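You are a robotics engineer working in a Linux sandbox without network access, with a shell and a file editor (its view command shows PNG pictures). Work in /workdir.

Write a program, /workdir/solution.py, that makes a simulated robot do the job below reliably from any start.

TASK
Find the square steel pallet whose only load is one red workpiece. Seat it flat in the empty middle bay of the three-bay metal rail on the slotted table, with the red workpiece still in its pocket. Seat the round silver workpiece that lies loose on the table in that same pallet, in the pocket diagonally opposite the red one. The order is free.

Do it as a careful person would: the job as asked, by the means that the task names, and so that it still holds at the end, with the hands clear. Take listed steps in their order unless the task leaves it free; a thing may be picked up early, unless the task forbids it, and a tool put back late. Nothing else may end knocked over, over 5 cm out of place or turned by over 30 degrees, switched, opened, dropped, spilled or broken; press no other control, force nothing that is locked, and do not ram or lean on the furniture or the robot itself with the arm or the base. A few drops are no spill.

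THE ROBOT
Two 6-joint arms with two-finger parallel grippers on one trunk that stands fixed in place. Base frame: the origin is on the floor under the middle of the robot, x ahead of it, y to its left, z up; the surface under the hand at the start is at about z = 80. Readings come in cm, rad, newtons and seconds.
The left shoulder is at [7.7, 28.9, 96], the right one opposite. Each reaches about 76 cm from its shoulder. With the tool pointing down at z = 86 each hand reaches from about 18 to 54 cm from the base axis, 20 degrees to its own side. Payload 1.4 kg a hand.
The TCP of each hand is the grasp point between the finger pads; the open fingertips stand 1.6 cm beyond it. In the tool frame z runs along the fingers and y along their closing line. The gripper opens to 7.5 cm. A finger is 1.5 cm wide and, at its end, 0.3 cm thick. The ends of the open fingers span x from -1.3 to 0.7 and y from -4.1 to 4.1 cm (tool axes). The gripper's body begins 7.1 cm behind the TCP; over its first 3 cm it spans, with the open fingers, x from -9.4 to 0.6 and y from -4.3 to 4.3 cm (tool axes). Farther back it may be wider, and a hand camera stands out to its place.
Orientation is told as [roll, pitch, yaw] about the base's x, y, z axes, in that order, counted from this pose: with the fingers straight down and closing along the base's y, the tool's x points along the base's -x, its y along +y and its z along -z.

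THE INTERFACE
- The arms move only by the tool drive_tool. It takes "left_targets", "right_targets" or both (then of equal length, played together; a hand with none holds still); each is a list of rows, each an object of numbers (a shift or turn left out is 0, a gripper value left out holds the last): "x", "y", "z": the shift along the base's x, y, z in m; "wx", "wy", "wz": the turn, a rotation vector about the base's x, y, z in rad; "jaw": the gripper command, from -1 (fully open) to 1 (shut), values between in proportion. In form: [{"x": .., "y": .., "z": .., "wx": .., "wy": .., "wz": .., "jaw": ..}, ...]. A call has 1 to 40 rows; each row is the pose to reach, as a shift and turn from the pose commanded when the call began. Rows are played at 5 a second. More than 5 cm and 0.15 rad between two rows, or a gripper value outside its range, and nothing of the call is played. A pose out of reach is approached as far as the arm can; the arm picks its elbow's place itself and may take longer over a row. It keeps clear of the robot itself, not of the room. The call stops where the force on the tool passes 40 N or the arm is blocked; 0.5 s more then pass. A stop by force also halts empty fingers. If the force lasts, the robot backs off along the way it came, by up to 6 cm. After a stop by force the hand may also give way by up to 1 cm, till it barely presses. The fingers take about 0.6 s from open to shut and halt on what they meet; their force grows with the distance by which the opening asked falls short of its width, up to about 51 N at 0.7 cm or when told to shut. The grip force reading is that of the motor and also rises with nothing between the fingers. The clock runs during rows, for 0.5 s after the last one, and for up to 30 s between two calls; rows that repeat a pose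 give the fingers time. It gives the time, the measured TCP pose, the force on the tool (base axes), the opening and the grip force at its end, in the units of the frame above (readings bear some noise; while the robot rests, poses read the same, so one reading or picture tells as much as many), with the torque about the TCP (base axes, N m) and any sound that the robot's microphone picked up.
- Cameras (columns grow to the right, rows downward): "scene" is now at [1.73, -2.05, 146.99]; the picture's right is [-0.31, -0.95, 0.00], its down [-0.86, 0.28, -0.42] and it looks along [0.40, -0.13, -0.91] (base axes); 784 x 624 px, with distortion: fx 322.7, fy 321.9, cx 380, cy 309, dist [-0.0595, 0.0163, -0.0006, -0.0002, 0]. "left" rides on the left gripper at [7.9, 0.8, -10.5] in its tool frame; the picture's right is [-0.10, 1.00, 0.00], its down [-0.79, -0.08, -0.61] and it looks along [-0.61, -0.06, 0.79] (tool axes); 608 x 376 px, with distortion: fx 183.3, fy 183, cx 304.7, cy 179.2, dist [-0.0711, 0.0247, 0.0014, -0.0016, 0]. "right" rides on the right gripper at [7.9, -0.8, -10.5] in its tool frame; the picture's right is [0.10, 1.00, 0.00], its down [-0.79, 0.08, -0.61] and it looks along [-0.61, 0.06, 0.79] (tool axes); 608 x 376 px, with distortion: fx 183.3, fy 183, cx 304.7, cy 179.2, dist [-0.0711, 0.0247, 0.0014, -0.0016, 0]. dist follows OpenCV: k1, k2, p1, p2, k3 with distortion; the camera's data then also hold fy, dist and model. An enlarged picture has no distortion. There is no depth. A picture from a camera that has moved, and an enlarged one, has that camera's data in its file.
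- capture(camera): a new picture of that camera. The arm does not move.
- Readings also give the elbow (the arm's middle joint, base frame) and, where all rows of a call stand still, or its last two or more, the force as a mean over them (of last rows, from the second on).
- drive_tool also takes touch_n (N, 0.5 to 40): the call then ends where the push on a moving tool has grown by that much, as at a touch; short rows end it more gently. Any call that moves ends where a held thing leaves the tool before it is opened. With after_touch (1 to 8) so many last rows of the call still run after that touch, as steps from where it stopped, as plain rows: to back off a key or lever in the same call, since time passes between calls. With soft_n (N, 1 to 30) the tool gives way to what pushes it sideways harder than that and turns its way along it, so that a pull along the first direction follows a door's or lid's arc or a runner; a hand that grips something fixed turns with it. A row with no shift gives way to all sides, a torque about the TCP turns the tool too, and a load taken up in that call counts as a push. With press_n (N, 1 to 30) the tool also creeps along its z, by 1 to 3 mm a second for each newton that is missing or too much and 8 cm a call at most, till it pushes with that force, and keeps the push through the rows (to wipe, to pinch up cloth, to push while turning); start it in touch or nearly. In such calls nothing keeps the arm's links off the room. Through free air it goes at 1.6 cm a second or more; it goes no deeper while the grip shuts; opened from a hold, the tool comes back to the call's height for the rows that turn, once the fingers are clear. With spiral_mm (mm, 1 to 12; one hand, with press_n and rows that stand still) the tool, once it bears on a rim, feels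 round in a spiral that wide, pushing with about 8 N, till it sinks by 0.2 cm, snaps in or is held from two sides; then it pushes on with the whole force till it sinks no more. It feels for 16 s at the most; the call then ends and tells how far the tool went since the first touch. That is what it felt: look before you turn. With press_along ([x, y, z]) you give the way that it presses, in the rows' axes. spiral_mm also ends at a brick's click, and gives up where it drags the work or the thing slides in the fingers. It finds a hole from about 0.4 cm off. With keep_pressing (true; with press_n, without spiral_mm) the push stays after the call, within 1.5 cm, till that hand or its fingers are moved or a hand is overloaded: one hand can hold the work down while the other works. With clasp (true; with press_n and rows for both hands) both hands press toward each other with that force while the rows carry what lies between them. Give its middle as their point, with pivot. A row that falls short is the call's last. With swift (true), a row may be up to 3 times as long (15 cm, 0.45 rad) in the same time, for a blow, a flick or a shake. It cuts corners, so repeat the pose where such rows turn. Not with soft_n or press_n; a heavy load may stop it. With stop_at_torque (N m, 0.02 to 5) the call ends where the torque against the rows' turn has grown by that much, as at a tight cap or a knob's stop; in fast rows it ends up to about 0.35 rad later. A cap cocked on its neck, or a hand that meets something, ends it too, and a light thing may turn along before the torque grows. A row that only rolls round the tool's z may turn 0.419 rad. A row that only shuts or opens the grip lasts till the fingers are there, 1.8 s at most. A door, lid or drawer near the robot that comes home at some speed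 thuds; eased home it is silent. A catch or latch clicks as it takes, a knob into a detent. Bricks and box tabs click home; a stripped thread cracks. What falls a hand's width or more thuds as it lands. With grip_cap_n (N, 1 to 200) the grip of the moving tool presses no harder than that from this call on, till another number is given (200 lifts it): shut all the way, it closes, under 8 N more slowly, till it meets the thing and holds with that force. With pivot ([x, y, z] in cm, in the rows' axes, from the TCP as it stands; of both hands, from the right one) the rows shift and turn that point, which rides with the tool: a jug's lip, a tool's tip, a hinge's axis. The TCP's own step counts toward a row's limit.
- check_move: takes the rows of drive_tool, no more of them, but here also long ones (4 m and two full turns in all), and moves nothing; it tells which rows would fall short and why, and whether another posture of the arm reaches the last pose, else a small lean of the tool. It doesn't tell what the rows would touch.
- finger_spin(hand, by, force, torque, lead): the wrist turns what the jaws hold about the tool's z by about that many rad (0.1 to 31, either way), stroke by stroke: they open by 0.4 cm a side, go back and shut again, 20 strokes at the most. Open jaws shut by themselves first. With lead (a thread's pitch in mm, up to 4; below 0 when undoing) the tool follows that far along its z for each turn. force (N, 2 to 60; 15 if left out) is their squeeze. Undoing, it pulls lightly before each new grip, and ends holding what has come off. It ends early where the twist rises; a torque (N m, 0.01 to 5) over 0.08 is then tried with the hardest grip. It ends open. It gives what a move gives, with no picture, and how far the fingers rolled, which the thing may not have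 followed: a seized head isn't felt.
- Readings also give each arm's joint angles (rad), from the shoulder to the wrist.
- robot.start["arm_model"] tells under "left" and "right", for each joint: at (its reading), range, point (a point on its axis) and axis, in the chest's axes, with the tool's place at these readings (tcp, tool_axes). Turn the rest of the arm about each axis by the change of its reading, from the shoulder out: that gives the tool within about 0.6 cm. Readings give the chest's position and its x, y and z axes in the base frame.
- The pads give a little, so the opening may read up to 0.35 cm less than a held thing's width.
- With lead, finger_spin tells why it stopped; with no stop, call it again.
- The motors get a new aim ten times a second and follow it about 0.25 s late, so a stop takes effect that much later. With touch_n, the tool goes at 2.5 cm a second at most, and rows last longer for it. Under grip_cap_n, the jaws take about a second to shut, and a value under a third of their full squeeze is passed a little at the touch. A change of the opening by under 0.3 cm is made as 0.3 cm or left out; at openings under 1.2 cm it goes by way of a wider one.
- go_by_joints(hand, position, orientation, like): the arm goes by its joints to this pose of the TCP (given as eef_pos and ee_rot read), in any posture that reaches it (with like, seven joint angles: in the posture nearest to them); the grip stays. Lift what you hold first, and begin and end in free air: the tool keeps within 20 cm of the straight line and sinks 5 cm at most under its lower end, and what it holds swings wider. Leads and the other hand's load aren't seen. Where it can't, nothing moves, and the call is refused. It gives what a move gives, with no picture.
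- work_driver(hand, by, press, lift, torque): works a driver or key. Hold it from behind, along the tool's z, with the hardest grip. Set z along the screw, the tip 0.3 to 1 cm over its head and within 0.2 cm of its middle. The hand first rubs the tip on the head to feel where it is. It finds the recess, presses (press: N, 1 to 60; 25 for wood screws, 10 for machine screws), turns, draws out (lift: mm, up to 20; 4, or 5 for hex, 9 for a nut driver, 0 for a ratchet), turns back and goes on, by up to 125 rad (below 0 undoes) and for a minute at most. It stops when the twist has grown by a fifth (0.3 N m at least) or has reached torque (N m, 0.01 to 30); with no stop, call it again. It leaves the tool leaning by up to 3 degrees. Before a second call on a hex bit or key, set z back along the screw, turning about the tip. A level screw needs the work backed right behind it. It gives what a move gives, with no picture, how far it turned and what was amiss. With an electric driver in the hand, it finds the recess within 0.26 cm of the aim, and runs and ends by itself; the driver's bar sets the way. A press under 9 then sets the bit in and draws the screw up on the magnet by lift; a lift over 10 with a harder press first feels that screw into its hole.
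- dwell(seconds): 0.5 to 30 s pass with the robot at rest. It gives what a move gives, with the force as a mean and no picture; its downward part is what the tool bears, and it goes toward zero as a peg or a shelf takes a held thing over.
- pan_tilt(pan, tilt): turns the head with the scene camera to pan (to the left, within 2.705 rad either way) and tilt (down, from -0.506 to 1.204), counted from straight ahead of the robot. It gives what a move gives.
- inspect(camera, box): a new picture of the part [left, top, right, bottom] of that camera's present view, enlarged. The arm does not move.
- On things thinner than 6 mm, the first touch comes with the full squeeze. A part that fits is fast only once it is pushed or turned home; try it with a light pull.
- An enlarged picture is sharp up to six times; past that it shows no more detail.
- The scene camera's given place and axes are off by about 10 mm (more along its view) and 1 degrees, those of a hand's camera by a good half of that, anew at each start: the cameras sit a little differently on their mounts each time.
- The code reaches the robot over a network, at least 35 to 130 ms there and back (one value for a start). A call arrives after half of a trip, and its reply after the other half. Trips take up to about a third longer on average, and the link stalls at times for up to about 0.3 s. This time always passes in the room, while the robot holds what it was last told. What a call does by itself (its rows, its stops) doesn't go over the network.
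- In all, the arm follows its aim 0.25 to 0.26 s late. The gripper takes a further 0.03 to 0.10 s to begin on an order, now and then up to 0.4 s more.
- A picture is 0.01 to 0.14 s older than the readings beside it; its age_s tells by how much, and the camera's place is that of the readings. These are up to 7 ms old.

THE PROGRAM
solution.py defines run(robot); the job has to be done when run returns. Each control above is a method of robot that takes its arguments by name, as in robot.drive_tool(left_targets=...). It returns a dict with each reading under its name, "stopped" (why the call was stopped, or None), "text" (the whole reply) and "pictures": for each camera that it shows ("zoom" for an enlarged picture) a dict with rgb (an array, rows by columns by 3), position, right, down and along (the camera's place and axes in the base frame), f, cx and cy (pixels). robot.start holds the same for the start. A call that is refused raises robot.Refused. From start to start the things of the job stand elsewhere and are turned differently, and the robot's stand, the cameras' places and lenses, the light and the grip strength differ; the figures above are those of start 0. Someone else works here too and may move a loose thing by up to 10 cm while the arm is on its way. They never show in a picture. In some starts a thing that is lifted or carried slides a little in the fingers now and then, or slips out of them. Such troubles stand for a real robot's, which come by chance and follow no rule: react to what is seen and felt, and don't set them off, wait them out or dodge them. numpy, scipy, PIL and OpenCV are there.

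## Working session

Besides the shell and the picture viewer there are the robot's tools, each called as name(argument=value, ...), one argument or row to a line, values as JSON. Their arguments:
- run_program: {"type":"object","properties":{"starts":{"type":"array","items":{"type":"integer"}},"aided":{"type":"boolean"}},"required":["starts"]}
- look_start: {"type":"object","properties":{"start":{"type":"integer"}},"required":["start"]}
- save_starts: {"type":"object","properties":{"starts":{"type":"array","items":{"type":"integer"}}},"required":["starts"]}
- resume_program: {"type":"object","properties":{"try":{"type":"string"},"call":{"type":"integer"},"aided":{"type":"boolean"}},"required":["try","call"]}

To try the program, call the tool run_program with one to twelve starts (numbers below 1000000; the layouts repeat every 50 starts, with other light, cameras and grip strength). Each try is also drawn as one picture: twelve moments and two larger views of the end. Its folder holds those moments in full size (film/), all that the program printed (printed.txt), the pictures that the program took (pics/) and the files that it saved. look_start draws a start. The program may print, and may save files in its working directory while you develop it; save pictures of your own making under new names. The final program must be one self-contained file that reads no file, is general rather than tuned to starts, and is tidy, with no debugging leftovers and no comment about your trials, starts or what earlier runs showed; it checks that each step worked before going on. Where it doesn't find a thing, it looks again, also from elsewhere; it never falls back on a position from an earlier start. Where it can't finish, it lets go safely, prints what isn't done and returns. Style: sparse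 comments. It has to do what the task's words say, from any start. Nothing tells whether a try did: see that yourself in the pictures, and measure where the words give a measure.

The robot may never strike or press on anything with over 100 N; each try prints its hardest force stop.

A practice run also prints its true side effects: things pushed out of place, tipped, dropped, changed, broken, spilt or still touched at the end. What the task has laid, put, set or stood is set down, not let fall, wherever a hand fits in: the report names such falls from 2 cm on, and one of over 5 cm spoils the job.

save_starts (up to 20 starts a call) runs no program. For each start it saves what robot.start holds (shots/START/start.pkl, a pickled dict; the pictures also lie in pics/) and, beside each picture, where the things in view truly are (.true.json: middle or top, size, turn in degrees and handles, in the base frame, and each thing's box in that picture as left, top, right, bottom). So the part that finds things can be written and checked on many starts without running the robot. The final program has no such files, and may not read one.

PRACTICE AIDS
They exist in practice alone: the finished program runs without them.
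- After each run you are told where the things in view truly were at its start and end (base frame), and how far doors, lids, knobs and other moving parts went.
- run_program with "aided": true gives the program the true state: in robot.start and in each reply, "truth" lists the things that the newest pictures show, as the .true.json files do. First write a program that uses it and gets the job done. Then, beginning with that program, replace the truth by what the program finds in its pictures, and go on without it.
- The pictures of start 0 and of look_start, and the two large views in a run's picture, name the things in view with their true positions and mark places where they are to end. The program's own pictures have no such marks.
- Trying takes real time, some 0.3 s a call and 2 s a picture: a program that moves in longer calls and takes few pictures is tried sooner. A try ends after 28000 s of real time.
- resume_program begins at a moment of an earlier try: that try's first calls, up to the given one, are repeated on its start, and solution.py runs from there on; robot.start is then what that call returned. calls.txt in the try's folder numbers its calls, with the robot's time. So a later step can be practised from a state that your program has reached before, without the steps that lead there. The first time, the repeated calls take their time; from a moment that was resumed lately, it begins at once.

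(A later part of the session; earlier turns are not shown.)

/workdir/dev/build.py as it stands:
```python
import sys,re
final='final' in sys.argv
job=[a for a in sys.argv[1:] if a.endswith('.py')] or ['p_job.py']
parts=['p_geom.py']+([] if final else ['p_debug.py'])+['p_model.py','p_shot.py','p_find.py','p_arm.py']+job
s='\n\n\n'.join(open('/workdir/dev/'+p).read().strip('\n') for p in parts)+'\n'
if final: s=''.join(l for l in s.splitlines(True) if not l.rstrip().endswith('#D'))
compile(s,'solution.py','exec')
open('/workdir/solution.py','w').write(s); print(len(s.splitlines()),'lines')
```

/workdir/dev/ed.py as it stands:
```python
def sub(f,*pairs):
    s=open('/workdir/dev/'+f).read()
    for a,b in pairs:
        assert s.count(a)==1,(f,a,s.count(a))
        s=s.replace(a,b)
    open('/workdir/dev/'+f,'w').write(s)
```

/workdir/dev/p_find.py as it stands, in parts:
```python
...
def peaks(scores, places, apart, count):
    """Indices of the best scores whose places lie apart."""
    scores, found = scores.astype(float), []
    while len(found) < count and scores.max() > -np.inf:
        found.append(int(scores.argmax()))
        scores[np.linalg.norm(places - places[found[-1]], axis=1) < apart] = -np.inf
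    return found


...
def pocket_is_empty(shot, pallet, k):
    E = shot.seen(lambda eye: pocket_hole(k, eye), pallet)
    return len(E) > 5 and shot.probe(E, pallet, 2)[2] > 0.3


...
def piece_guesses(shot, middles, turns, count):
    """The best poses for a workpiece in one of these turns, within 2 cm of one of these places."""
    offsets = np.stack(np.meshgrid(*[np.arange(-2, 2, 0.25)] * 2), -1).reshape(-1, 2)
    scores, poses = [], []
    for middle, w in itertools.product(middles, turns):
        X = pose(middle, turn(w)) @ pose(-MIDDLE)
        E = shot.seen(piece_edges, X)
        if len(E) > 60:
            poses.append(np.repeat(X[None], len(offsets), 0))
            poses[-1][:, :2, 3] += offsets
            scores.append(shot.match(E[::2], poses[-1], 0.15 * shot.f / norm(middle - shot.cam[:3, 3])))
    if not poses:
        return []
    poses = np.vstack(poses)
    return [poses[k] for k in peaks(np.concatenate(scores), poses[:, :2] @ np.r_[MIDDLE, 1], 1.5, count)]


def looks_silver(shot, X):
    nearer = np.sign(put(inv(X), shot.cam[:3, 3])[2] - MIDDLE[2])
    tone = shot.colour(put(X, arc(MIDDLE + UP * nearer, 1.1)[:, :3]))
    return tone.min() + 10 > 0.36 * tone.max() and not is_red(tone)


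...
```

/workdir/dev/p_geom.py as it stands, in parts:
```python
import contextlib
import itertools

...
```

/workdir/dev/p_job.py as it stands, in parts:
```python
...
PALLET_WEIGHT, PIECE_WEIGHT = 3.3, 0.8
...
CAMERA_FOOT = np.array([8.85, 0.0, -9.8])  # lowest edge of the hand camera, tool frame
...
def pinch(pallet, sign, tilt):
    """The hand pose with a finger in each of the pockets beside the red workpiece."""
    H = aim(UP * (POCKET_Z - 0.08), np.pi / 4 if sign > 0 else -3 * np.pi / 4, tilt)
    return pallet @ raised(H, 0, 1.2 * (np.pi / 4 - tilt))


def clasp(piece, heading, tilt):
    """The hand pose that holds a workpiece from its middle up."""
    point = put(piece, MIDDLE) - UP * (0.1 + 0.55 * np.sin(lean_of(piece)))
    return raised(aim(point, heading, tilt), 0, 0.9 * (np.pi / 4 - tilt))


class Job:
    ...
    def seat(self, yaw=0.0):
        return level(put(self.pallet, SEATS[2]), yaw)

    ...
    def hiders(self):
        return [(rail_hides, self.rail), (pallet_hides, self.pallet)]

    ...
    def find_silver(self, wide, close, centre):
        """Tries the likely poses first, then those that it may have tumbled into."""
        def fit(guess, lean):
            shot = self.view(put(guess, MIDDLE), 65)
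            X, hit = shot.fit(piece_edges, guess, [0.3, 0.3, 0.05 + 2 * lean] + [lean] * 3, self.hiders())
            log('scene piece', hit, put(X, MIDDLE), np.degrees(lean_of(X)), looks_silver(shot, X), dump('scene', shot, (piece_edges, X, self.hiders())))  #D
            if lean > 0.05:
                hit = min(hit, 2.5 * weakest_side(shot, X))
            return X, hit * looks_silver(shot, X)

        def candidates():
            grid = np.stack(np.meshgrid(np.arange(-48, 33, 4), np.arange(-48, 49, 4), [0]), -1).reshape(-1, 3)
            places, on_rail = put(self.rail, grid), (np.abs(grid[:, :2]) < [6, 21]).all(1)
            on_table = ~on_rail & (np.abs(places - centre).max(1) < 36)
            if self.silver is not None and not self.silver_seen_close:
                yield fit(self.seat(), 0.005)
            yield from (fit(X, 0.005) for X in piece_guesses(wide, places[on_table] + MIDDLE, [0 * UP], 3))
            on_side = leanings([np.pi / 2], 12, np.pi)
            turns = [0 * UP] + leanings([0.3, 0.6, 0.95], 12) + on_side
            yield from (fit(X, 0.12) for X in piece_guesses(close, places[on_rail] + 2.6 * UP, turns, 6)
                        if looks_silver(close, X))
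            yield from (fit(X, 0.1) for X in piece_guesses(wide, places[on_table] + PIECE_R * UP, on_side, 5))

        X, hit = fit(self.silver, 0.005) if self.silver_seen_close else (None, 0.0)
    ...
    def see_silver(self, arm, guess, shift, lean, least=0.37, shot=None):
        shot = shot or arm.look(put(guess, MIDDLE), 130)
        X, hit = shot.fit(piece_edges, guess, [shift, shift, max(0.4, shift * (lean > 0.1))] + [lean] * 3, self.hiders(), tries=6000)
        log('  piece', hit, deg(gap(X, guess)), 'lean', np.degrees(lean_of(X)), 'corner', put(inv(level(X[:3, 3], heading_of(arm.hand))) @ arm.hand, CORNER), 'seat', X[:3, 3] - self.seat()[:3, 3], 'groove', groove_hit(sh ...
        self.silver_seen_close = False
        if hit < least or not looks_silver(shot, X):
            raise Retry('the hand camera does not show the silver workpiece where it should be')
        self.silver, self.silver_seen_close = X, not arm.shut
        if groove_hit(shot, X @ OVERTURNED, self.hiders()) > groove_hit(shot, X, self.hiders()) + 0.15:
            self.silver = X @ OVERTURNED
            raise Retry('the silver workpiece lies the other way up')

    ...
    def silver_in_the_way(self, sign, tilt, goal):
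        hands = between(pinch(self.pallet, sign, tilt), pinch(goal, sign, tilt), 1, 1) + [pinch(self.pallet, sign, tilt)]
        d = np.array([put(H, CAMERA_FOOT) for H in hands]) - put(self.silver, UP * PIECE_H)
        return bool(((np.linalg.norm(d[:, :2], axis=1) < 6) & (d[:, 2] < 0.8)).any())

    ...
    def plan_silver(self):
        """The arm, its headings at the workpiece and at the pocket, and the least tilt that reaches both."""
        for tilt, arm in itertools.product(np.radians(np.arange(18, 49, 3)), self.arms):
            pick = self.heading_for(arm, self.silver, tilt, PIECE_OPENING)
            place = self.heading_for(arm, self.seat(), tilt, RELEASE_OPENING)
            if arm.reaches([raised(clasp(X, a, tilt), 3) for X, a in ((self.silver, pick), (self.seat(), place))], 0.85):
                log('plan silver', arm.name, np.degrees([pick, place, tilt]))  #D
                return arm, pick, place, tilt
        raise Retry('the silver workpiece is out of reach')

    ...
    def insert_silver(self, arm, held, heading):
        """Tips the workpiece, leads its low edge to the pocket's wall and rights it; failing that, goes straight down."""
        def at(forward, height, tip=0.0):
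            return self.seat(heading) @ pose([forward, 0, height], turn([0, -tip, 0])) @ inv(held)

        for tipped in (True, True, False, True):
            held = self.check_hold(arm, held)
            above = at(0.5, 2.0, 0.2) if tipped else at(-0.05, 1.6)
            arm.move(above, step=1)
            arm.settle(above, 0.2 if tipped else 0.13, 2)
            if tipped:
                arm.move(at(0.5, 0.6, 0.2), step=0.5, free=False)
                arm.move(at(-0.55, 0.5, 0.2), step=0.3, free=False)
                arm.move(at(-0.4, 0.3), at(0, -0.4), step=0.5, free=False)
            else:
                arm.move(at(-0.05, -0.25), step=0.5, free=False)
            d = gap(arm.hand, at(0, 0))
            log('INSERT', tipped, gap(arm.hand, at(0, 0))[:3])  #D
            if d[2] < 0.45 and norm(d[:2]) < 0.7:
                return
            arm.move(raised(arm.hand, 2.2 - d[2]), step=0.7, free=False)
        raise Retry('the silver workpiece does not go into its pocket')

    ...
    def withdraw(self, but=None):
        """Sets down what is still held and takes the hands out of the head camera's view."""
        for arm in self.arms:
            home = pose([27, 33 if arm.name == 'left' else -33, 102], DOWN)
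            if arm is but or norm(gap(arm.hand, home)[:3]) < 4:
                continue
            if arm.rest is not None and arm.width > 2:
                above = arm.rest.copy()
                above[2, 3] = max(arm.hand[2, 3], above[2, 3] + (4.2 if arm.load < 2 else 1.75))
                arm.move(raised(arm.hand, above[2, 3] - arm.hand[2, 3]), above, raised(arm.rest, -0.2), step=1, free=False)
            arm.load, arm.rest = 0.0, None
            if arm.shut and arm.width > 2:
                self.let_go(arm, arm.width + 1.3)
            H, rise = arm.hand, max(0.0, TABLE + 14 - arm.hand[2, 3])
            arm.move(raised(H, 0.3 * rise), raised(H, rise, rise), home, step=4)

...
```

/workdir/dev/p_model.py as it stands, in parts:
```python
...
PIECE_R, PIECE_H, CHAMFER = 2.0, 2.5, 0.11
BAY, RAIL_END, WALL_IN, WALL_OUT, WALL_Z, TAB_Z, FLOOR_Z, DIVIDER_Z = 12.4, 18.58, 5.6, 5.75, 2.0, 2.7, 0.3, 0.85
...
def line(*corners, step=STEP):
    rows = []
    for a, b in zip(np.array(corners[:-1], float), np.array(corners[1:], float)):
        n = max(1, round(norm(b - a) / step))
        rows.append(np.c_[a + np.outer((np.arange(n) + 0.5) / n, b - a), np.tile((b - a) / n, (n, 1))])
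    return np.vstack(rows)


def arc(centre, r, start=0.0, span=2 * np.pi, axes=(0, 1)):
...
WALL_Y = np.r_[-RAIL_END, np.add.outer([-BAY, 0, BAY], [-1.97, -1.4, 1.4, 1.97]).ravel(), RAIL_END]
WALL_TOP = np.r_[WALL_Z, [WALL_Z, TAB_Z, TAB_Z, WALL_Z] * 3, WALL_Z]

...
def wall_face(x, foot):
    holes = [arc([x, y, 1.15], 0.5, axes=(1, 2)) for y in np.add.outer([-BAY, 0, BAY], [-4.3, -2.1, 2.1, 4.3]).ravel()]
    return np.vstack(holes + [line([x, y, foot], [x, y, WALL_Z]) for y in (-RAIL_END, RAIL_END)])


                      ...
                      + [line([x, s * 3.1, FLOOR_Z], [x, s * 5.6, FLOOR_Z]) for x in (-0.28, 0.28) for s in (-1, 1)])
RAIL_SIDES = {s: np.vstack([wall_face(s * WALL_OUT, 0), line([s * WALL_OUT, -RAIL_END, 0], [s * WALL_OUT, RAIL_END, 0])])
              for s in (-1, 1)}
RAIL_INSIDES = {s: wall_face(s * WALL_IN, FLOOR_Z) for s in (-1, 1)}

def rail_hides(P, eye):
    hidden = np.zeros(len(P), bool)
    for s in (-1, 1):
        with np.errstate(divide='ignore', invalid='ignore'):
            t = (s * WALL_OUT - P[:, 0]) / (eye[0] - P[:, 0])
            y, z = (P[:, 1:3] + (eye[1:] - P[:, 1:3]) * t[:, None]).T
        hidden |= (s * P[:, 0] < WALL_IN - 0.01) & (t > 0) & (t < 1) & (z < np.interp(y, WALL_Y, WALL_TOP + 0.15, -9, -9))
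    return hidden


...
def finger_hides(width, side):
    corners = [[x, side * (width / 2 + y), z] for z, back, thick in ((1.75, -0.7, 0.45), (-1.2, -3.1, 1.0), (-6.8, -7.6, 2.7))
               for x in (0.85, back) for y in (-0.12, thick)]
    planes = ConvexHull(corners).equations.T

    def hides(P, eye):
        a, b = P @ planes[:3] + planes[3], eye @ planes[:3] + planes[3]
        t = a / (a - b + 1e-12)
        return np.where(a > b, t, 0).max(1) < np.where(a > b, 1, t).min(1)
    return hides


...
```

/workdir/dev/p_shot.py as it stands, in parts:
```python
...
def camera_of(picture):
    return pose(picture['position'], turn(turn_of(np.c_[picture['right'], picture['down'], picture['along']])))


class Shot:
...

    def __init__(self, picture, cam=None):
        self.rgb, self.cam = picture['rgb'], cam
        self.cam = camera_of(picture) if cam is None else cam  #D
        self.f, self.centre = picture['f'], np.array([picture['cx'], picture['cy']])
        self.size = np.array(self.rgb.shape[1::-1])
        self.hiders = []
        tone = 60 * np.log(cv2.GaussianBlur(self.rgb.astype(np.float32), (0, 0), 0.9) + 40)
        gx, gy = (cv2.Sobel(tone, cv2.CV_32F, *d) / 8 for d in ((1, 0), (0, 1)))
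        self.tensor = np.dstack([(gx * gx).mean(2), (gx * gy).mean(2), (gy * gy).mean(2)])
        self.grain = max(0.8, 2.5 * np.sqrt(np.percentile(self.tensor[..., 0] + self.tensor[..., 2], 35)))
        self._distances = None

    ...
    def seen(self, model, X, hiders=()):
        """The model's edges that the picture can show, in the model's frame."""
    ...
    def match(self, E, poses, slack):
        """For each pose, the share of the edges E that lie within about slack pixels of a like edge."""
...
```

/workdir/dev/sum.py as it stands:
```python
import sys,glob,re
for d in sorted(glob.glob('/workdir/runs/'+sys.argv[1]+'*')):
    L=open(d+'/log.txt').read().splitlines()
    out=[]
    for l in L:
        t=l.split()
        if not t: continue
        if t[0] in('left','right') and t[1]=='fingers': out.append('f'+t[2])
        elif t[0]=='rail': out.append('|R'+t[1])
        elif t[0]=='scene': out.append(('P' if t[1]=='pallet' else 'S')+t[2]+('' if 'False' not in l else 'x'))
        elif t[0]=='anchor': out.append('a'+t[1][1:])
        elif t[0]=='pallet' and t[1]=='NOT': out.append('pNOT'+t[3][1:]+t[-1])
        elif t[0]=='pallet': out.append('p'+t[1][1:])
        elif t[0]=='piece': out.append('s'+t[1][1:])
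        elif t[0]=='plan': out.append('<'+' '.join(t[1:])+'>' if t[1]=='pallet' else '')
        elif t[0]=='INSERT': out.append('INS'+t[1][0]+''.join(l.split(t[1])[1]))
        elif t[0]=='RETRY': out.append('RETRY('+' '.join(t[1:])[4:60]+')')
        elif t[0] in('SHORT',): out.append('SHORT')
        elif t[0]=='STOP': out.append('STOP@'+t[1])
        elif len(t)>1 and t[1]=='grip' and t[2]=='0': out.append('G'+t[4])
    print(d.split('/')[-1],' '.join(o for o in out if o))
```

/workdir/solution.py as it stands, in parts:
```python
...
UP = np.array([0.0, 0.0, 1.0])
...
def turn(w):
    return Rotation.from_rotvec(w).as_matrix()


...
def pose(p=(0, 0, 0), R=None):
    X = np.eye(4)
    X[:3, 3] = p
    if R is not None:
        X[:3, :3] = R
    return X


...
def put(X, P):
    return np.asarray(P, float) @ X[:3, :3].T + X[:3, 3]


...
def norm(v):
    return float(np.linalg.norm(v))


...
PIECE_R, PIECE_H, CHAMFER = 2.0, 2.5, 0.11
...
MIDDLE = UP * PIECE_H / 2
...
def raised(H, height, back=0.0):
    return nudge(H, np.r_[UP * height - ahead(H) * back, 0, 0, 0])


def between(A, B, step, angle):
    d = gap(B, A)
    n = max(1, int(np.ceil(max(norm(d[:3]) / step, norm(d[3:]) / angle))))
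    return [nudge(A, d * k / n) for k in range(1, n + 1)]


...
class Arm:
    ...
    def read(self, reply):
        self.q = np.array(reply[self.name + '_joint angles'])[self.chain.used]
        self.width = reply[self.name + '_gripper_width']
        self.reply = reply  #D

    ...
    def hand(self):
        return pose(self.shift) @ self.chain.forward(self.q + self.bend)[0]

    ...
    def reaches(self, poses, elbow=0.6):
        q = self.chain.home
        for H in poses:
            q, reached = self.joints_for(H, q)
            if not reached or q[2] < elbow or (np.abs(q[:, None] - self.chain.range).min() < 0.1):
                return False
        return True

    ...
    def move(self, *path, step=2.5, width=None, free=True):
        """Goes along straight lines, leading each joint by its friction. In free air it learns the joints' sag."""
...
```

```bash
cd /workdir/dev; cat > /tmp/e.py <<'E'
from ed import sub
sub('p_shot.py',
('def __init__(self, picture, cam=None):','def __init__(self, picture, cam):'),
('''        self.cam = camera_of(picture) if cam is None else cam  #D
''',''))
sub('p_find.py',
('''    scores, poses = [], []
    for middle, w in itertools.product(middles, turns):
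        X = pose(middle, turn(w)) @ pose(-MIDDLE)
        E = shot.seen(piece_edges, X)
        if len(E) > 60:
            poses.append(np.repeat(X[None], len(offsets), 0))
            poses[-1][:, :2, 3] += offsets
            scores.append(shot.match(E[::2], poses[-1], 0.15 * shot.f / norm(middle - shot.cam[:3, 3])))
    if not poses:
        return []
    poses = np.vstack(poses)
    return [poses[k] for k in peaks(np.concatenate(scores), poses[:, :2] @ np.r_[MIDDLE, 1], 1.5, count)]
''','''    scores, best = [], []
    for middle, w in itertools.product(middles, turns):
        X = pose(middle, turn(w)) @ pose(-MIDDLE)
        E = shot.seen(piece_edges, X)
        if len(E) > 60:
            poses = np.repeat(X[None], len(offsets), 0)
            poses[:, :2, 3] += offsets
            score = shot.match(E[::2], poses, 0.15 * shot.f / norm(middle - shot.cam[:3, 3]))
            scores.append(score.max())
            best.append(poses[score.argmax()].copy())
    return [best[k] for k in peaks(np.array(scores), np.array([put(X, MIDDLE) for X in best]), 1.5, count)]
'''),
('while len(found) < count and scores.max() > -np.inf:','while len(found) < count and np.isfinite(scores).any():'))
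sub('p_job.py',
('''        def fit(guess, lean):
''','''        def fit(guess, lean, credit=0.0):
'''),
('return X, hit * looks_silver(shot, X)','return X, (hit + credit) * looks_silver(shot, X)'),
('''            if self.silver is not None and not self.silver_seen_close:
                yield fit(self.seat(), 0.005)
            yield from (fit(X, 0.005) for X in piece_guesses(wide, places[on_table] + MIDDLE, [0 * UP], 3))
''','''            if not pocket_is_empty(close, self.pallet, 2):
                yield fit(self.seat(), 0.005)
            for X in piece_guesses(wide, places[on_table] + MIDDLE, [0 * UP], 3):
                yield fit(X, 0.005, credit=0.1)  # the bare table has few edges that match by chance
'''),
('''            yield from (fit(X, 0.12) for X in piece_guesses(close, places[on_rail] + 2.6 * UP, turns, 6)
                        if looks_silver(close, X))
            yield from (fit(X, 0.1) for X in piece_guesses(wide, places[on_table] + PIECE_R * UP, on_side, 5))
''','''            for X in piece_guesses(close, places[on_rail] + 2.6 * UP, turns, 7):
                yield fit(X, 0.12)
            for X in piece_guesses(wide, places[on_table] + PIECE_R * UP, on_side, 8):
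                yield fit(X, 0.1)
'''))
E
PYTHONPATH=. python3 /tmp/e.py; python3 build.py final; python3 -m pyflakes ../solution.py; awk 'length>120{print FILENAME": "FNR": "length}' ../solution.py; grep -n "log(\|dump(\|#D" ../solution.py; grep -n -B3 -A1 "^# -----" ../solution.py | head -70
```

```text
1167 lines
../solution.py: 191: 121
../solution.py: 202: 122
../solution.py: 222: 126
../solution.py: 866: 133
../solution.py: 888: 121
../solution.py: 978: 121
../solution.py: 1066: 122
../solution.py: 1117: 123
262:        tone = 60 * np.log(cv2.GaussianBlur(self.rgb.astype(np.float32), (0, 0), 0.9) + 40)
11-RNG = np.random.default_rng(0)
12-
13-
14:# ---------------------------------------------------------------- poses (cm, rad)
15-
--
63-    return float(np.linalg.norm(v))
64-
65-
66:# ---------------------------------------------------------------- edge models
67-# A model maps the eye's place, in the thing's frame, to rows of [point, step along the edge].
--
244-    return model
245-
246-
247:# ---------------------------------------------------------------- pictures
248-
--
382-    return X
383-
384-
385:# ---------------------------------------------------------------- finding things
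386-
--
490-    return shot.probe(E, X, 1.5)[2] if len(E) > 5 else 0.0
491-
492-
493:# ---------------------------------------------------------------- cameras and arms
494-
--
688-        self.drive([self.command] * 2, width)
689-
690-
691:# ---------------------------------------------------------------- the job
692-
python3.13: No module named pyflakes
```

```bash
cd /workdir/dev; cat > /tmp/e.py <<'E'
from ed import sub
sub('p_geom.py',('import contextlib\n','''"""Seats the pallet with the red workpiece in the rail's middle bay, and the silver workpiece in that pallet.

Things are found by fitting edge models to the pictures: first by the head camera, then by the hand's camera,
which also corrects the hand's pose against the rail.
"""
import contextlib
'''))
sub('p_model.py',
('''    holes = [arc([x, y, 1.15], 0.5, axes=(1, 2)) for y in np.add.outer([-BAY, 0, BAY], [-4.3, -2.1, 2.1, 4.3]).ravel()]
''','''    holes = [arc([x, y, 1.15], 0.5, axes=(1, 2)) for y in HOLE_Y]
'''),
('''WALL_TOP = ''','''HOLE_Y = np.add.outer([-BAY, 0, BAY], [-4.3, -2.1, 2.1, 4.3]).ravel()
WALL_TOP = '''),
('''RAIL_SIDES = {s: np.vstack([wall_face(s * WALL_OUT, 0), line([s * WALL_OUT, -RAIL_END, 0], [s * WALL_OUT, RAIL_END, 0])])
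              for s in (-1, 1)}
''','''RAIL_SIDES = {s: np.vstack([wall_face(x, 0), line([x, -RAIL_END, 0], [x, RAIL_END, 0])])
              for s, x in ((-1, -WALL_OUT), (1, WALL_OUT))}
'''),
('''        hidden |= (s * P[:, 0] < WALL_IN - 0.01) & (t > 0) & (t < 1) & (z < np.interp(y, WALL_Y, WALL_TOP + 0.15, -9, -9))
''','''        below = z < np.interp(y, WALL_Y, WALL_TOP + 0.15, -9, -9)
        hidden |= (s * P[:, 0] < WALL_IN - 0.01) & (t > 0) & (t < 1) & below
'''),
('''    corners = [[x, side * (width / 2 + y), z] for z, back, thick in ((1.75, -0.7, 0.45), (-1.2, -3.1, 1.0), (-6.8, -7.6, 2.7))
''','''    sections = ((1.75, -0.7, 0.45), (-1.2, -3.1, 1.0), (-6.8, -7.6, 2.7))
    corners = [[x, side * (width / 2 + y), z] for z, back, thick in sections
'''))
sub('p_job.py',
('''        X, hit = shot.fit(piece_edges, guess, [shift, shift, max(0.4, shift * (lean > 0.1))] + [lean] * 3, self.hiders(), tries=6000)
''','''        spread = [shift, shift, max(0.4, shift) if lean > 0.1 else 0.4] + [lean] * 3
        X, hit = shot.fit(piece_edges, guess, spread, self.hiders(), tries=6000)
'''),
('''        hands = between(pinch(self.pallet, sign, tilt), pinch(goal, sign, tilt), 1, 1) + [pinch(self.pallet, sign, tilt)]
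        d = np.array([put(H, CAMERA_FOOT) for H in hands]) - put(self.silver, UP * PIECE_H)
''','''        start = pinch(self.pallet, sign, tilt)
        hands = [start, *between(start, pinch(goal, sign, tilt), 1, 1)]
        d = np.array([put(H, CAMERA_FOOT) for H in hands]) - put(self.silver, UP * PIECE_H)
'''),
('''            if arm.reaches([raised(clasp(X, a, tilt), 3) for X, a in ((self.silver, pick), (self.seat(), place))], 0.85):
''','''            if arm.reaches([raised(clasp(self.silver, pick, tilt), 3), raised(clasp(self.seat(), place, tilt), 3)], 0.85):
'''.replace('''            if arm.reaches([raised(clasp(self.silver, pick, tilt), 3), raised(clasp(self.seat(), place, tilt), 3)], 0.85):
''','''            poses = [clasp(self.silver, pick, tilt), clasp(self.seat(), place, tilt)]
            if arm.reaches([raised(H, 3) for H in poses], 0.85):
''')),
('''        """Tips the workpiece, leads its low edge to the pocket's wall and rights it; failing that, goes straight down."""
''','''        """Tips the workpiece, leads its low edge to the pocket's wall and rights it; else goes straight down."""
'''),
('''                above = arm.rest.copy()
                above[2, 3] = max(arm.hand[2, 3], above[2, 3] + (4.2 if arm.load < 2 else 1.75))
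                arm.move(raised(arm.hand, above[2, 3] - arm.hand[2, 3]), above, raised(arm.rest, -0.2), step=1, free=False)
''','''                now = arm.hand[2, 3] - arm.rest[2, 3]
                height = max(now, 4.2 if arm.load == PIECE_WEIGHT else 1.75)
                path = raised(arm.hand, height - now), raised(arm.rest, height), raised(arm.rest, -0.2)
                arm.move(*path, step=1, free=False)
'''))
E
PYTHONPATH=. python3 /tmp/e.py; python3 build.py final; awk 'length>120{print FILENAME": "FNR": "length}' ../solution.py; python3 - <<'E'
import ast,re,collections
s=open('/workdir/solution.py').read(); t=ast.parse(s)
words=collections.Counter(re.findall(r'[A-Za-z_]\w*',s))
for n in ast.walk(t):
    names=[]
    if isinstance(n,(ast.FunctionDef,ast.ClassDef)): names=[n.name]
    if isinstance(n,ast.Name) and isinstance(n.ctx,ast.Store): names=[n.id]
    if isinstance(n,ast.Attribute) and isinstance(n.ctx,ast.Store): names=[n.attr]
    for x in names:
        if words[x]<2: print('unused',x)
for f in ast.walk(t):
    if isinstance(f,ast.FunctionDef):
        st={n.id for n in ast.walk(f) if isinstance(n,ast.Name) and isinstance(n.ctx,ast.Store)}|{a.arg for a in f.args.args}
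        ld={n.id for n in ast.walk(f) if isinstance(n,ast.Name) and isinstance(n.ctx,ast.Load)}
        if st-ld-{'_','self'}: print(f.name,st-ld-{'_','self'})
E
python3 build.py
```

```text
1179 lines
unused run
1220 lines
```

run_program(
  starts=[32,33,34,35,36,37,39,68,70,80,77,26],
)

```text
start 32: the program ran to its end; ended at 68 s after 51 calls; force stops 0; side effects: none; picture: runs/023_start32/film.png
truly, at the start (base frame, cm): steel pallet three middle [55.0, 1.0, 81.0], turned -90.0 degrees; middle rail bay top [55.0, 13.4, 80.3], turned -90.0 degrees; silver workpiece middle [35.6, 6.4, 81.2], turned -126.0 degrees; front left pocket of pallet three top [52.3, 3.7, 80.6], turned -90.0 degrees; near arm right jaw middle [45.0, -46.9, 81.8], slid to -0.0 (shut -0.4, open 1.7); near arm wrist middle [48.7, -48.7, 86.6], turned to 2.0 degrees (shut -60.0, open 70.0); near arm left jaw middle [45.0, -50.5, 81.8], slid to -0.0 (shut -0.4, open 1.7); near arm forearm middle [55.8, -48.7, 95.0], turned to 48.0 degrees (shut -30.0, open 60.0); red air valve middle [41.5, -51.9, 75.1], turned to 0.0 degrees (shut 0.0, open 90.0); steel pallet two middle [55.0, 25.8, 81.0], turned -90.0 degrees; near arm upper link middle [61.5, -49.7, 95.7], turned to 0.0 degrees (shut -12.0, open 40.0); near arm turret middle [62.6, -48.4, 87.1], turned to 0.0 degrees (shut -110.0, open 12.0); red workpiece middle [57.7, -1.7, 81.8], turned -90.0 degrees
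truly, at the end (base frame, cm): steel pallet three middle [55.0, 13.3, 81.0], turned -89.0 degrees; middle rail bay top [55.0, 13.4, 80.3], turned -90.0 degrees; silver workpiece middle [52.4, 16.0, 81.8], turned -102.0 degrees; front left pocket of pallet three top [52.2, 16.0, 80.6], turned -89.0 degrees; near arm right jaw middle [45.0, -46.9, 81.8], slid to -0.0 (shut -0.4, open 1.7); near arm wrist middle [48.7, -48.7, 86.6], turned to 2.0 degrees (shut -60.0, open 70.0); near arm left jaw middle [45.0, -50.5, 81.8], slid to -0.0 (shut -0.4, open 1.7); near arm forearm middle [55.8, -48.7, 95.0], turned to 48.0 degrees (shut -30.0, open 60.0); steel pallet two middle [55.0, 25.8, 81.0], turned -90.0 degrees; red air valve middle [41.5, -51.9, 75.1], turned to 0.0 degrees (shut 0.0, open 90.0); near arm upper link middle [61.5, -49.7, 95.7], turned to 0.0 degrees (shut -12.0, open 40.0); near arm turret middle [62.6, -48.4, 87.1], turned to 0.0 degrees (shut -110.0, open 12.0); red workpiece middle [57.7, 10.8, 81.8], turned -89.0 degrees
truly, parts that move: near arm right jaw slides from -4 (shut) to 17 (open) mm: -0 at the start, -0 to -0 on the way, -0 at the end; near arm wrist turns from -60 (shut) to 70 (open) degrees: 2 at the start, 2 to 2 on the way, 2 at the end; near arm left jaw slides from -4 (shut) to 17 (open) mm: -0 at the start, -0 to -0 on the way, -0 at the end; near arm forearm turns from -30 (shut) to 60 (open) degrees: 48 at the start, 48 to 48 on the way, 48 at the end; red air valve turns from 0 (shut) to 90 (open) degrees: 0 at the start, 0 to 0 on the way, 0 at the end; near arm upper link turns from -12 (shut) to 40 (open) degrees: 0 at the start, 0 to 0 on the way, 0 at the end; near arm turret turns from -110 (shut) to 12 (open) degrees: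 0 at the start, 0 to 0 on the way, 0 at the end
Done: the pallet lies in the middle bay with both workpieces in their pockets.

start 33: the program ran to its end; ended at 101 s after 73 calls; force stops 0; side effects: none; picture: runs/023_start33/film.png
truly, at the start (base frame, cm): steel pallet three middle [55.0, -4.0, 81.0], turned -90.0 degrees; middle rail bay top [55.0, 8.4, 80.3], turned -90.0 degrees; silver workpiece middle [28.7, -6.2, 81.2], turned -46.0 degrees; front left pocket of pallet three top [52.3, -1.3, 80.6], turned -90.0 degrees; red workpiece middle [57.7, -6.7, 81.8], turned -90.0 degrees; steel pallet two middle [55.0, 20.8, 81.0], turned -90.0 degrees; near arm right jaw middle [45.0, -51.9, 81.8], slid to -0.0 (shut -0.4, open 1.7); near arm wrist middle [48.7, -53.7, 86.6], turned to 2.0 degrees (shut -60.0, open 70.0)
truly, at the end (base frame, cm): steel pallet three middle [54.9, 8.6, 81.0], turned -89.0 degrees; middle rail bay top [55.0, 8.4, 80.3], turned -90.0 degrees; silver workpiece middle [52.3, 11.3, 81.8], turned -20.0 degrees; front left pocket of pallet three top [52.1, 11.3, 80.6], turned -89.0 degrees; near arm right jaw middle [45.0, -51.9, 81.8], slid to -0.0 (shut -0.4, open 1.7); near arm wrist middle [48.7, -53.7, 86.6], turned to 2.0 degrees (shut -60.0, open 70.0); near arm left jaw middle [45.0, -55.5, 81.8], slid to -0.0 (shut -0.4, open 1.7); near arm forearm middle [55.8, -53.7, 95.0], turned to 48.0 degrees (shut -30.0, open 60.0); steel pallet two middle [55.0, 20.8, 81.0], turned -90.0 degrees; red air valve middle [41.5, -56.9, 75.1], turned to 0.0 degrees (shut 0.0, open 90.0); near arm upper link middle [61.5, -54.7, 95.7], turned to 0.0 degrees (shut -12.0, open 40.0); near arm turret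 middle [62.6, -53.4, 87.1], turned to 0.0 degrees (shut -110.0, open 12.0); red workpiece middle [57.6, 6.0, 81.8], turned -90.0 degrees
truly, parts that move: near arm right jaw slides from -4 (shut) to 17 (open) mm: -0 at the start, -0 to -0 on the way, -0 at the end; near arm wrist turns from -60 (shut) to 70 (open) degrees: 2 at the start, 2 to 2 on the way, 2 at the end; near arm left jaw slides from -4 (shut) to 17 (open) mm: -0 at the start, -0 to -0 on the way, -0 at the end; near arm forearm turns from -30 (shut) to 60 (open) degrees: 48 at the start, 48 to 48 on the way, 48 at the end; red air valve turns from 0 (shut) to 90 (open) degrees: 0 at the start, 0 to 0 on the way, 0 at the end; near arm upper link turns from -12 (shut) to 40 (open) degrees: 0 at the start, 0 to 0 on the way, 0 at the end; near arm turret turns from -110 (shut) to 12 (open) degrees: 0 at the start, 0 to 0 on the way, 0 at the end
Looking again: the hand camera does not show the silver workpiece where it should be
Looking again: the left arm stopped (stopped in row 5 (left hand): the held thing left the tool; the commanded pose is now the measured one)
Done: the pallet lies in the middle bay with both workpieces in their pockets.

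start 34: the simulator could not run this start; take another

start 35: the simulator could not run this start; take another

start 36: the program ran to its end; ended at 71 s after 52 calls; force stops 0; side effects: none; picture: runs/023_start36/film.png
truly, at the start (base frame, cm): steel pallet three middle [55.0, -9.0, 81.0], turned -90.0 degrees; middle rail bay top [55.0, 3.4, 80.3], turned -90.0 degrees; silver workpiece middle [40.9, 0.9, 81.2], turned 96.0 degrees; front left pocket of pallet three top [52.3, -6.3, 80.6], turned -90.0 degrees; steel pallet two middle [55.0, 15.8, 81.0], turned -90.0 degrees; red workpiece middle [57.7, -11.7, 81.8], turned -90.0 degrees
truly, at the end (base frame, cm): steel pallet three middle [54.8, 3.3, 81.0], turned -88.0 degrees; middle rail bay top [55.0, 3.4, 80.3], turned -90.0 degrees; silver workpiece middle [51.9, 6.0, 81.8], turned 108.0 degrees; front left pocket of pallet three top [52.0, 5.9, 80.6], turned -88.0 degrees; near arm right jaw middle [45.0, -56.9, 81.8], slid to -0.0 (shut -0.4, open 1.7); near arm wrist middle [48.7, -58.7, 86.6], turned to 2.0 degrees (shut -60.0, open 70.0); steel pallet two middle [55.0, 15.8, 81.0], turned -90.0 degrees; near arm left jaw middle [45.0, -60.5, 81.8], slid to -0.0 (shut -0.4, open 1.7); near arm forearm middle [55.8, -58.7, 95.0], turned to 48.0 degrees (shut -30.0, open 60.0); red air valve middle [41.5, -61.9, 75.1], turned to 0.0 degrees (shut 0.0, open 90.0); near arm upper link middle [61.5, -59.7, 95.7], turned to 0.0 degrees (shut -12.0, open 40.0)
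truly, parts that move: near arm right jaw slides from -4 (shut) to 17 (open) mm: -0 at the start, -0 to -0 on the way, -0 at the end; near arm wrist turns from -60 (shut) to 70 (open) degrees: 2 at the start, 2 to 2 on the way, 2 at the end; near arm left jaw slides from -4 (shut) to 17 (open) mm: -0 at the start, -0 to -0 on the way, -0 at the end; near arm forearm turns from -30 (shut) to 60 (open) degrees: 48 at the start, 48 to 48 on the way, 48 at the end; red air valve turns from 0 (shut) to 90 (open) degrees: 0 at the start, 0 to 0 on the way, 0 at the end; near arm upper link turns from -12 (shut) to 40 (open) degrees: 0 at the start, 0 to 0 on the way, 0 at the end
Done: the pallet lies in the middle bay with both workpieces in their pockets.

start 37: the simulator could not run this start; take another

start 39: the program ran to its end; ended at 71 s after 54 calls; force stops 0; side effects: none; picture: runs/023_start39/film.png
truly, at the start (base frame, cm): steel pallet three middle [55.0, 1.0, 81.0], turned -90.0 degrees; middle rail bay top [55.0, 13.4, 80.3], turned -90.0 degrees; silver workpiece middle [44.6, 6.6, 81.2], turned -172.0 degrees; front left pocket of pallet three top [52.3, 3.7, 80.6], turned -90.0 degrees; steel pallet two middle [55.0, 25.8, 81.0], turned -90.0 degrees; red workpiece middle [57.7, -1.7, 81.8], turned -90.0 degrees
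truly, at the end (base frame, cm): steel pallet three middle [54.9, 13.3, 81.0], turned -91.0 degrees; middle rail bay top [55.0, 13.4, 80.3], turned -90.0 degrees; silver workpiece middle [52.4, 15.9, 81.8], turned -159.0 degrees; front left pocket of pallet three top [52.2, 16.0, 80.6], turned -91.0 degrees; near arm right jaw middle [45.0, -46.9, 81.8], slid to -0.0 (shut -0.4, open 1.7); near arm wrist middle [48.7, -48.7, 86.6], turned to 2.0 degrees (shut -60.0, open 70.0); near arm left jaw middle [45.0, -50.5, 81.8], slid to -0.0 (shut -0.4, open 1.7); near arm forearm middle [55.8, -48.7, 95.0], turned to 48.0 degrees (shut -30.0, open 60.0); steel pallet two middle [55.0, 25.8, 81.0], turned -90.0 degrees; red air valve middle [41.5, -51.9, 75.1], turned to 0.0 degrees (shut 0.0, open 90.0); near arm upper link middle [61.5, -49.7, 95.7], turned to 0.0 degrees (shut -12.0, open 40.0); near arm turret middle [62.6, -48.4, 87.1], turned to 0.0 degrees (shut -110.0, open 12.0); red workpiece middle [57.6, 10.5, 81.8], turned -90.0 degrees
truly, parts that move: near arm right jaw slides from -4 (shut) to 17 (open) mm: -0 at the start, -0 to -0 on the way, -0 at the end; near arm wrist turns from -60 (shut) to 70 (open) degrees: 2 at the start, 2 to 2 on the way, 2 at the end; near arm left jaw slides from -4 (shut) to 17 (open) mm: -0 at the start, -0 to -0 on the way, -0 at the end; near arm forearm turns from -30 (shut) to 60 (open) degrees: 48 at the start, 48 to 48 on the way, 48 at the end; red air valve turns from 0 (shut) to 90 (open) degrees: 0 at the start, 0 to 0 on the way, 0 at the end; near arm upper link turns from -12 (shut) to 40 (open) degrees: 0 at the start, 0 to 0 on the way, 0 at the end; near arm turret turns from -110 (shut) to 12 (open) degrees: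 0 at the start, 0 to 0 on the way, 0 at the end
Done: the pallet lies in the middle bay with both workpieces in their pockets.

start 68: the program ran to its end; ended at 70 s after 53 calls; force stops 0; side effects: none; picture: runs/023_start68/film.png
truly, at the start (base frame, cm): steel pallet three middle [60.0, 1.0, 81.0], turned -90.0 degrees; middle rail bay top [60.0, 13.4, 80.3], turned -90.0 degrees; silver workpiece middle [36.4, 15.8, 81.2], turned -11.0 degrees; front left pocket of pallet three top [57.3, 3.7, 80.6], turned -90.0 degrees; steel pallet two middle [60.0, 25.8, 81.0], turned -90.0 degrees; red workpiece middle [62.7, -1.7, 81.8], turned -90.0 degrees
truly, at the end (base frame, cm): steel pallet three middle [59.8, 13.5, 81.0], turned -90.0 degrees; middle rail bay top [60.0, 13.4, 80.3], turned -90.0 degrees; silver workpiece middle [57.3, 16.3, 81.8], turned -1.0 degrees; front left pocket of pallet three top [57.2, 16.2, 80.6], turned -90.0 degrees; near arm right jaw middle [50.0, -46.9, 81.8], slid to -0.0 (shut -0.4, open 1.7); near arm wrist middle [53.8, -48.7, 86.6], turned to 2.0 degrees (shut -60.0, open 70.0); near arm left jaw middle [50.0, -50.5, 81.8], slid to -0.0 (shut -0.4, open 1.7); near arm forearm middle [60.8, -48.7, 95.0], turned to 48.0 degrees (shut -30.0, open 60.0); red air valve middle [46.5, -51.8, 75.1], turned to 0.0 degrees (shut 0.0, open 90.0); steel pallet two middle [60.0, 25.8, 81.0], turned -90.0 degrees; near arm upper link middle [66.5, -49.7, 95.7], turned to 0.0 degrees (shut -12.0, open 40.0); red workpiece middle [62.4, 10.8, 81.8], turned -90.0 degrees
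truly, parts that move: near arm right jaw slides from -4 (shut) to 17 (open) mm: -0 at the start, -0 to -0 on the way, -0 at the end; near arm wrist turns from -60 (shut) to 70 (open) degrees: 2 at the start, 2 to 2 on the way, 2 at the end; near arm left jaw slides from -4 (shut) to 17 (open) mm: -0 at the start, -0 to -0 on the way, -0 at the end; near arm forearm turns from -30 (shut) to 60 (open) degrees: 48 at the start, 48 to 48 on the way, 48 at the end; red air valve turns from 0 (shut) to 90 (open) degrees: 0 at the start, 0 to 0 on the way, 0 at the end; near arm upper link turns from -12 (shut) to 40 (open) degrees: 0 at the start, 0 to 0 on the way, 0 at the end
Done: the pallet lies in the middle bay with both workpieces in their pockets.

start 70: the simulator could not run this start; take another

start 80: the program ran to its end; ended at 80 s after 56 calls; force stops 0; side effects: none; picture: runs/023_start80/film.png
truly, at the start (base frame, cm): steel pallet three middle [54.9, -5.7, 81.0], turned 180.0 degrees; middle rail bay top [55.0, 8.4, 80.3], turned -90.0 degrees; silver workpiece middle [34.4, -8.6, 81.2], turned -53.0 degrees; front left pocket of pallet three top [57.6, -3.0, 80.6], turned 180.0 degrees; red workpiece middle [52.2, -8.4, 81.8], turned 180.0 degrees; steel pallet two middle [55.0, 20.8, 81.0], turned -90.0 degrees
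truly, at the end (base frame, cm): steel pallet three middle [55.4, 8.1, 81.0], turned -180.0 degrees; middle rail bay top [55.0, 8.4, 80.3], turned -90.0 degrees; silver workpiece middle [58.2, 10.8, 81.8], turned -27.0 degrees; front left pocket of pallet three top [58.1, 10.8, 80.6], turned -180.0 degrees; near arm right jaw middle [45.0, -51.9, 81.8], slid to -0.0 (shut -0.4, open 1.7); near arm wrist middle [48.7, -53.7, 86.6], turned to 2.0 degrees (shut -60.0, open 70.0); near arm left jaw middle [45.0, -55.5, 81.8], slid to -0.0 (shut -0.4, open 1.7); near arm forearm middle [55.8, -53.7, 95.0], turned to 48.0 degrees (shut -30.0, open 60.0); steel pallet two middle [55.0, 20.8, 81.0], turned -90.0 degrees; red air valve middle [41.5, -56.9, 75.1], turned to 0.0 degrees (shut 0.0, open 90.0); near arm upper link middle [61.5, -54.7, 95.7], turned to 0.0 degrees (shut -12.0, open 40.0); red workpiece middle [52.6, 5.5, 81.8], turned 176.0 degrees; near arm turret middle [62.6, -53.4, 87.1], turned to 0.0 degrees (shut -110.0, open 12.0)
truly, parts that move: near arm right jaw slides from -4 (shut) to 17 (open) mm: -0 at the start, -0 to -0 on the way, -0 at the end; near arm wrist turns from -60 (shut) to 70 (open) degrees: 2 at the start, 2 to 2 on the way, 2 at the end; near arm left jaw slides from -4 (shut) to 17 (open) mm: -0 at the start, -0 to -0 on the way, -0 at the end; near arm forearm turns from -30 (shut) to 60 (open) degrees: 48 at the start, 48 to 48 on the way, 48 at the end; red air valve turns from 0 (shut) to 90 (open) degrees: 0 at the start, 0 to 0 on the way, 0 at the end; near arm upper link turns from -12 (shut) to 40 (open) degrees: 0 at the start, 0 to 0 on the way, 0 at the end; near arm turret turns from -110 (shut) to 12 (open) degrees: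 0 at the start, 0 to 0 on the way, 0 at the end
Done: the pallet lies in the middle bay with both workpieces in their pockets.

start 77: the simulator could not run this start; take another

start 26: the simulator could not run this start; take another
```

```bash
cd /workdir; ls -ld --time-style=full-iso runs/02[123]* | awk '{print $7,$9}' | cut -c1-8,19-; du -sh runs shots pics 2>/dev/null; du -sh runs/023_start32; free -m | head -2; nproc; ps aux --sort=-rss | head -5 | cut -c1-160; python3 dev/sum.py 023 | cut -c1-600
```

```text
18:02:20 runs/021_start17
18:08:18 runs/021_start19
17:50:51 runs/021_start22
18:08:47 runs/021_start23
17:58:06 runs/021_start24
18:05:33 runs/021_start26
17:57:58 runs/021_start28
17:51:01 runs/021_start31
18:29:08 runs/022_start54
18:28:58 runs/022_start69
18:37:48 runs/022_start76
18:28:44 runs/022_start88
19:18:01 runs/023_start32
19:19:34 runs/023_start33
19:14:32 runs/023_start36
19:11:17 runs/023_start39
19:11:17 runs/023_start68
19:17:32 runs/023_start80
2.9G	runs
164M	shots
3.5M	pics
24M	runs/023_start32
               total        used        free      shared  buff/cache   available
Mem:            3984         325        3704          13         157        3658
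2
USER       PID %CPU %MEM    VSZ   RSS TTY      STAT START   TIME COMMAND
root         1  0.3  0.3  64796 12632 ?        S<Ll 10:40   1:39 /process_api --firecracker-init --addr 0.0.0.0:2024 --max-ws-buffer-size 32768 --block-local-co
agent      444  0.0  0.1   5972  5028 ?        Ss   10:40   0:00 bash /dev/fd/3
agent     6025  0.0  0.1   7112  4236 ?        R    19:21   0:00 ps aux --sort=-rss
023_start32 f0.74 f0.73 |R0.6 P0.63 S0.65 <pallet left 1 26.0 0.8> a.55 a.57 p.54 <pallet left 1 28.0 0.8> a.55 p.51 a.53 p.49 G3.28 a.54 p.52 a.49 p.54 a.52 p.51 s.52 s.59 s.56 G3.86 a.53 p.53 s.53 INST [0.04 0.11 0.23] a.57 p.53 s.47 P0.52x S0.65
023_start33 f0.75 f0.8 |R0.62 P0.61 S0.54 <pallet left 1 30.0 0.8> a.56 a.58 p.54 <pallet left 1 32.0 0.8> a.54 p.53 a.48 p.5 G3.26 a.51 p.54 a.47 p.55 a.52 p.52 s.53 s.11 RETRY(hand camera does not show the silver workpiece where it ) P0.58 S0.52 s.49 s.55 s.62 G3.88 STOP@61.1 RETRY(left arm stopped (stopped in row 5 (left hand): the held) P0.59 S0.53 s.56 s.61 s.66 G3.88 a.5 p.58 s.55 INST [-0.01 0.06 -0.08] a.56 p.54 s.4 P0.54x S0.62
023_start36 f0.77 f0.75 |R0.61 P0.62 S0.64 <pallet left 1 36.0 0.8> a.55 a.58 p.53 <pallet left 1 40.0 0.8> a.52 p.52 a.48 p.48 G3.33 a.52 p.52 a.47 p.55 a.49 p.51 s.46 s.59 s.63 G3.87 a.5 p.58 s.55 INST [-0.05 -0.14 0.13] a.5 p.5 s.46 P0.53x S0.62
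023_start39 f0.76 f0.75 |R0.61 P0.62 S0.69 <pallet left 1 26.0 0.8> a.58 a.6 p.59 <pallet left 1 26.0 0.8> a.6 p.55 a.52 p.57 G3.28 a.53 p.6 a.5 p.58 a.57 p.55 s.56 s.59 s.68 G3.86 a.54 p.57 s.61 INST [0.09 -0.09 0.15] a.59 p.56 s.51 P0.53x S0.63
023_start68 f0.78 f0.79 |R0.62 P0.62 S0.69 <pallet left 1 34.0 0.8> a.61 a.58 p.64 <pallet left 1 34.0 0.8> a.58 p.64 a.52 p.6 G3.27 a.59 p.65 a.55 p.63 a.57 p.6 s.59 s.59 s.62 G3.86 a.57 p.59 s.63 INST [0.1 -0.04 0.19] a.62 p.59 s.53 P0.54x S0.61
023_start80 f0.8 f0.74 |R0.62 P0.58 S0.57 <pallet right -1 40.0 0.8> a.51 a.49 p.55 <pallet right -1 42.0 0.8> a.43 p.58 a.51 p.59 G3.29 a.43 p.55 a.52 p.52 a.52 p.52 a.53 a.58 p.5 s.58 s.59 s.54 G3.88 a.54 p.53 s.46 INST [0.13 0.05 0.03] a.53 p.54 s.41 P0.49x S0.63
```

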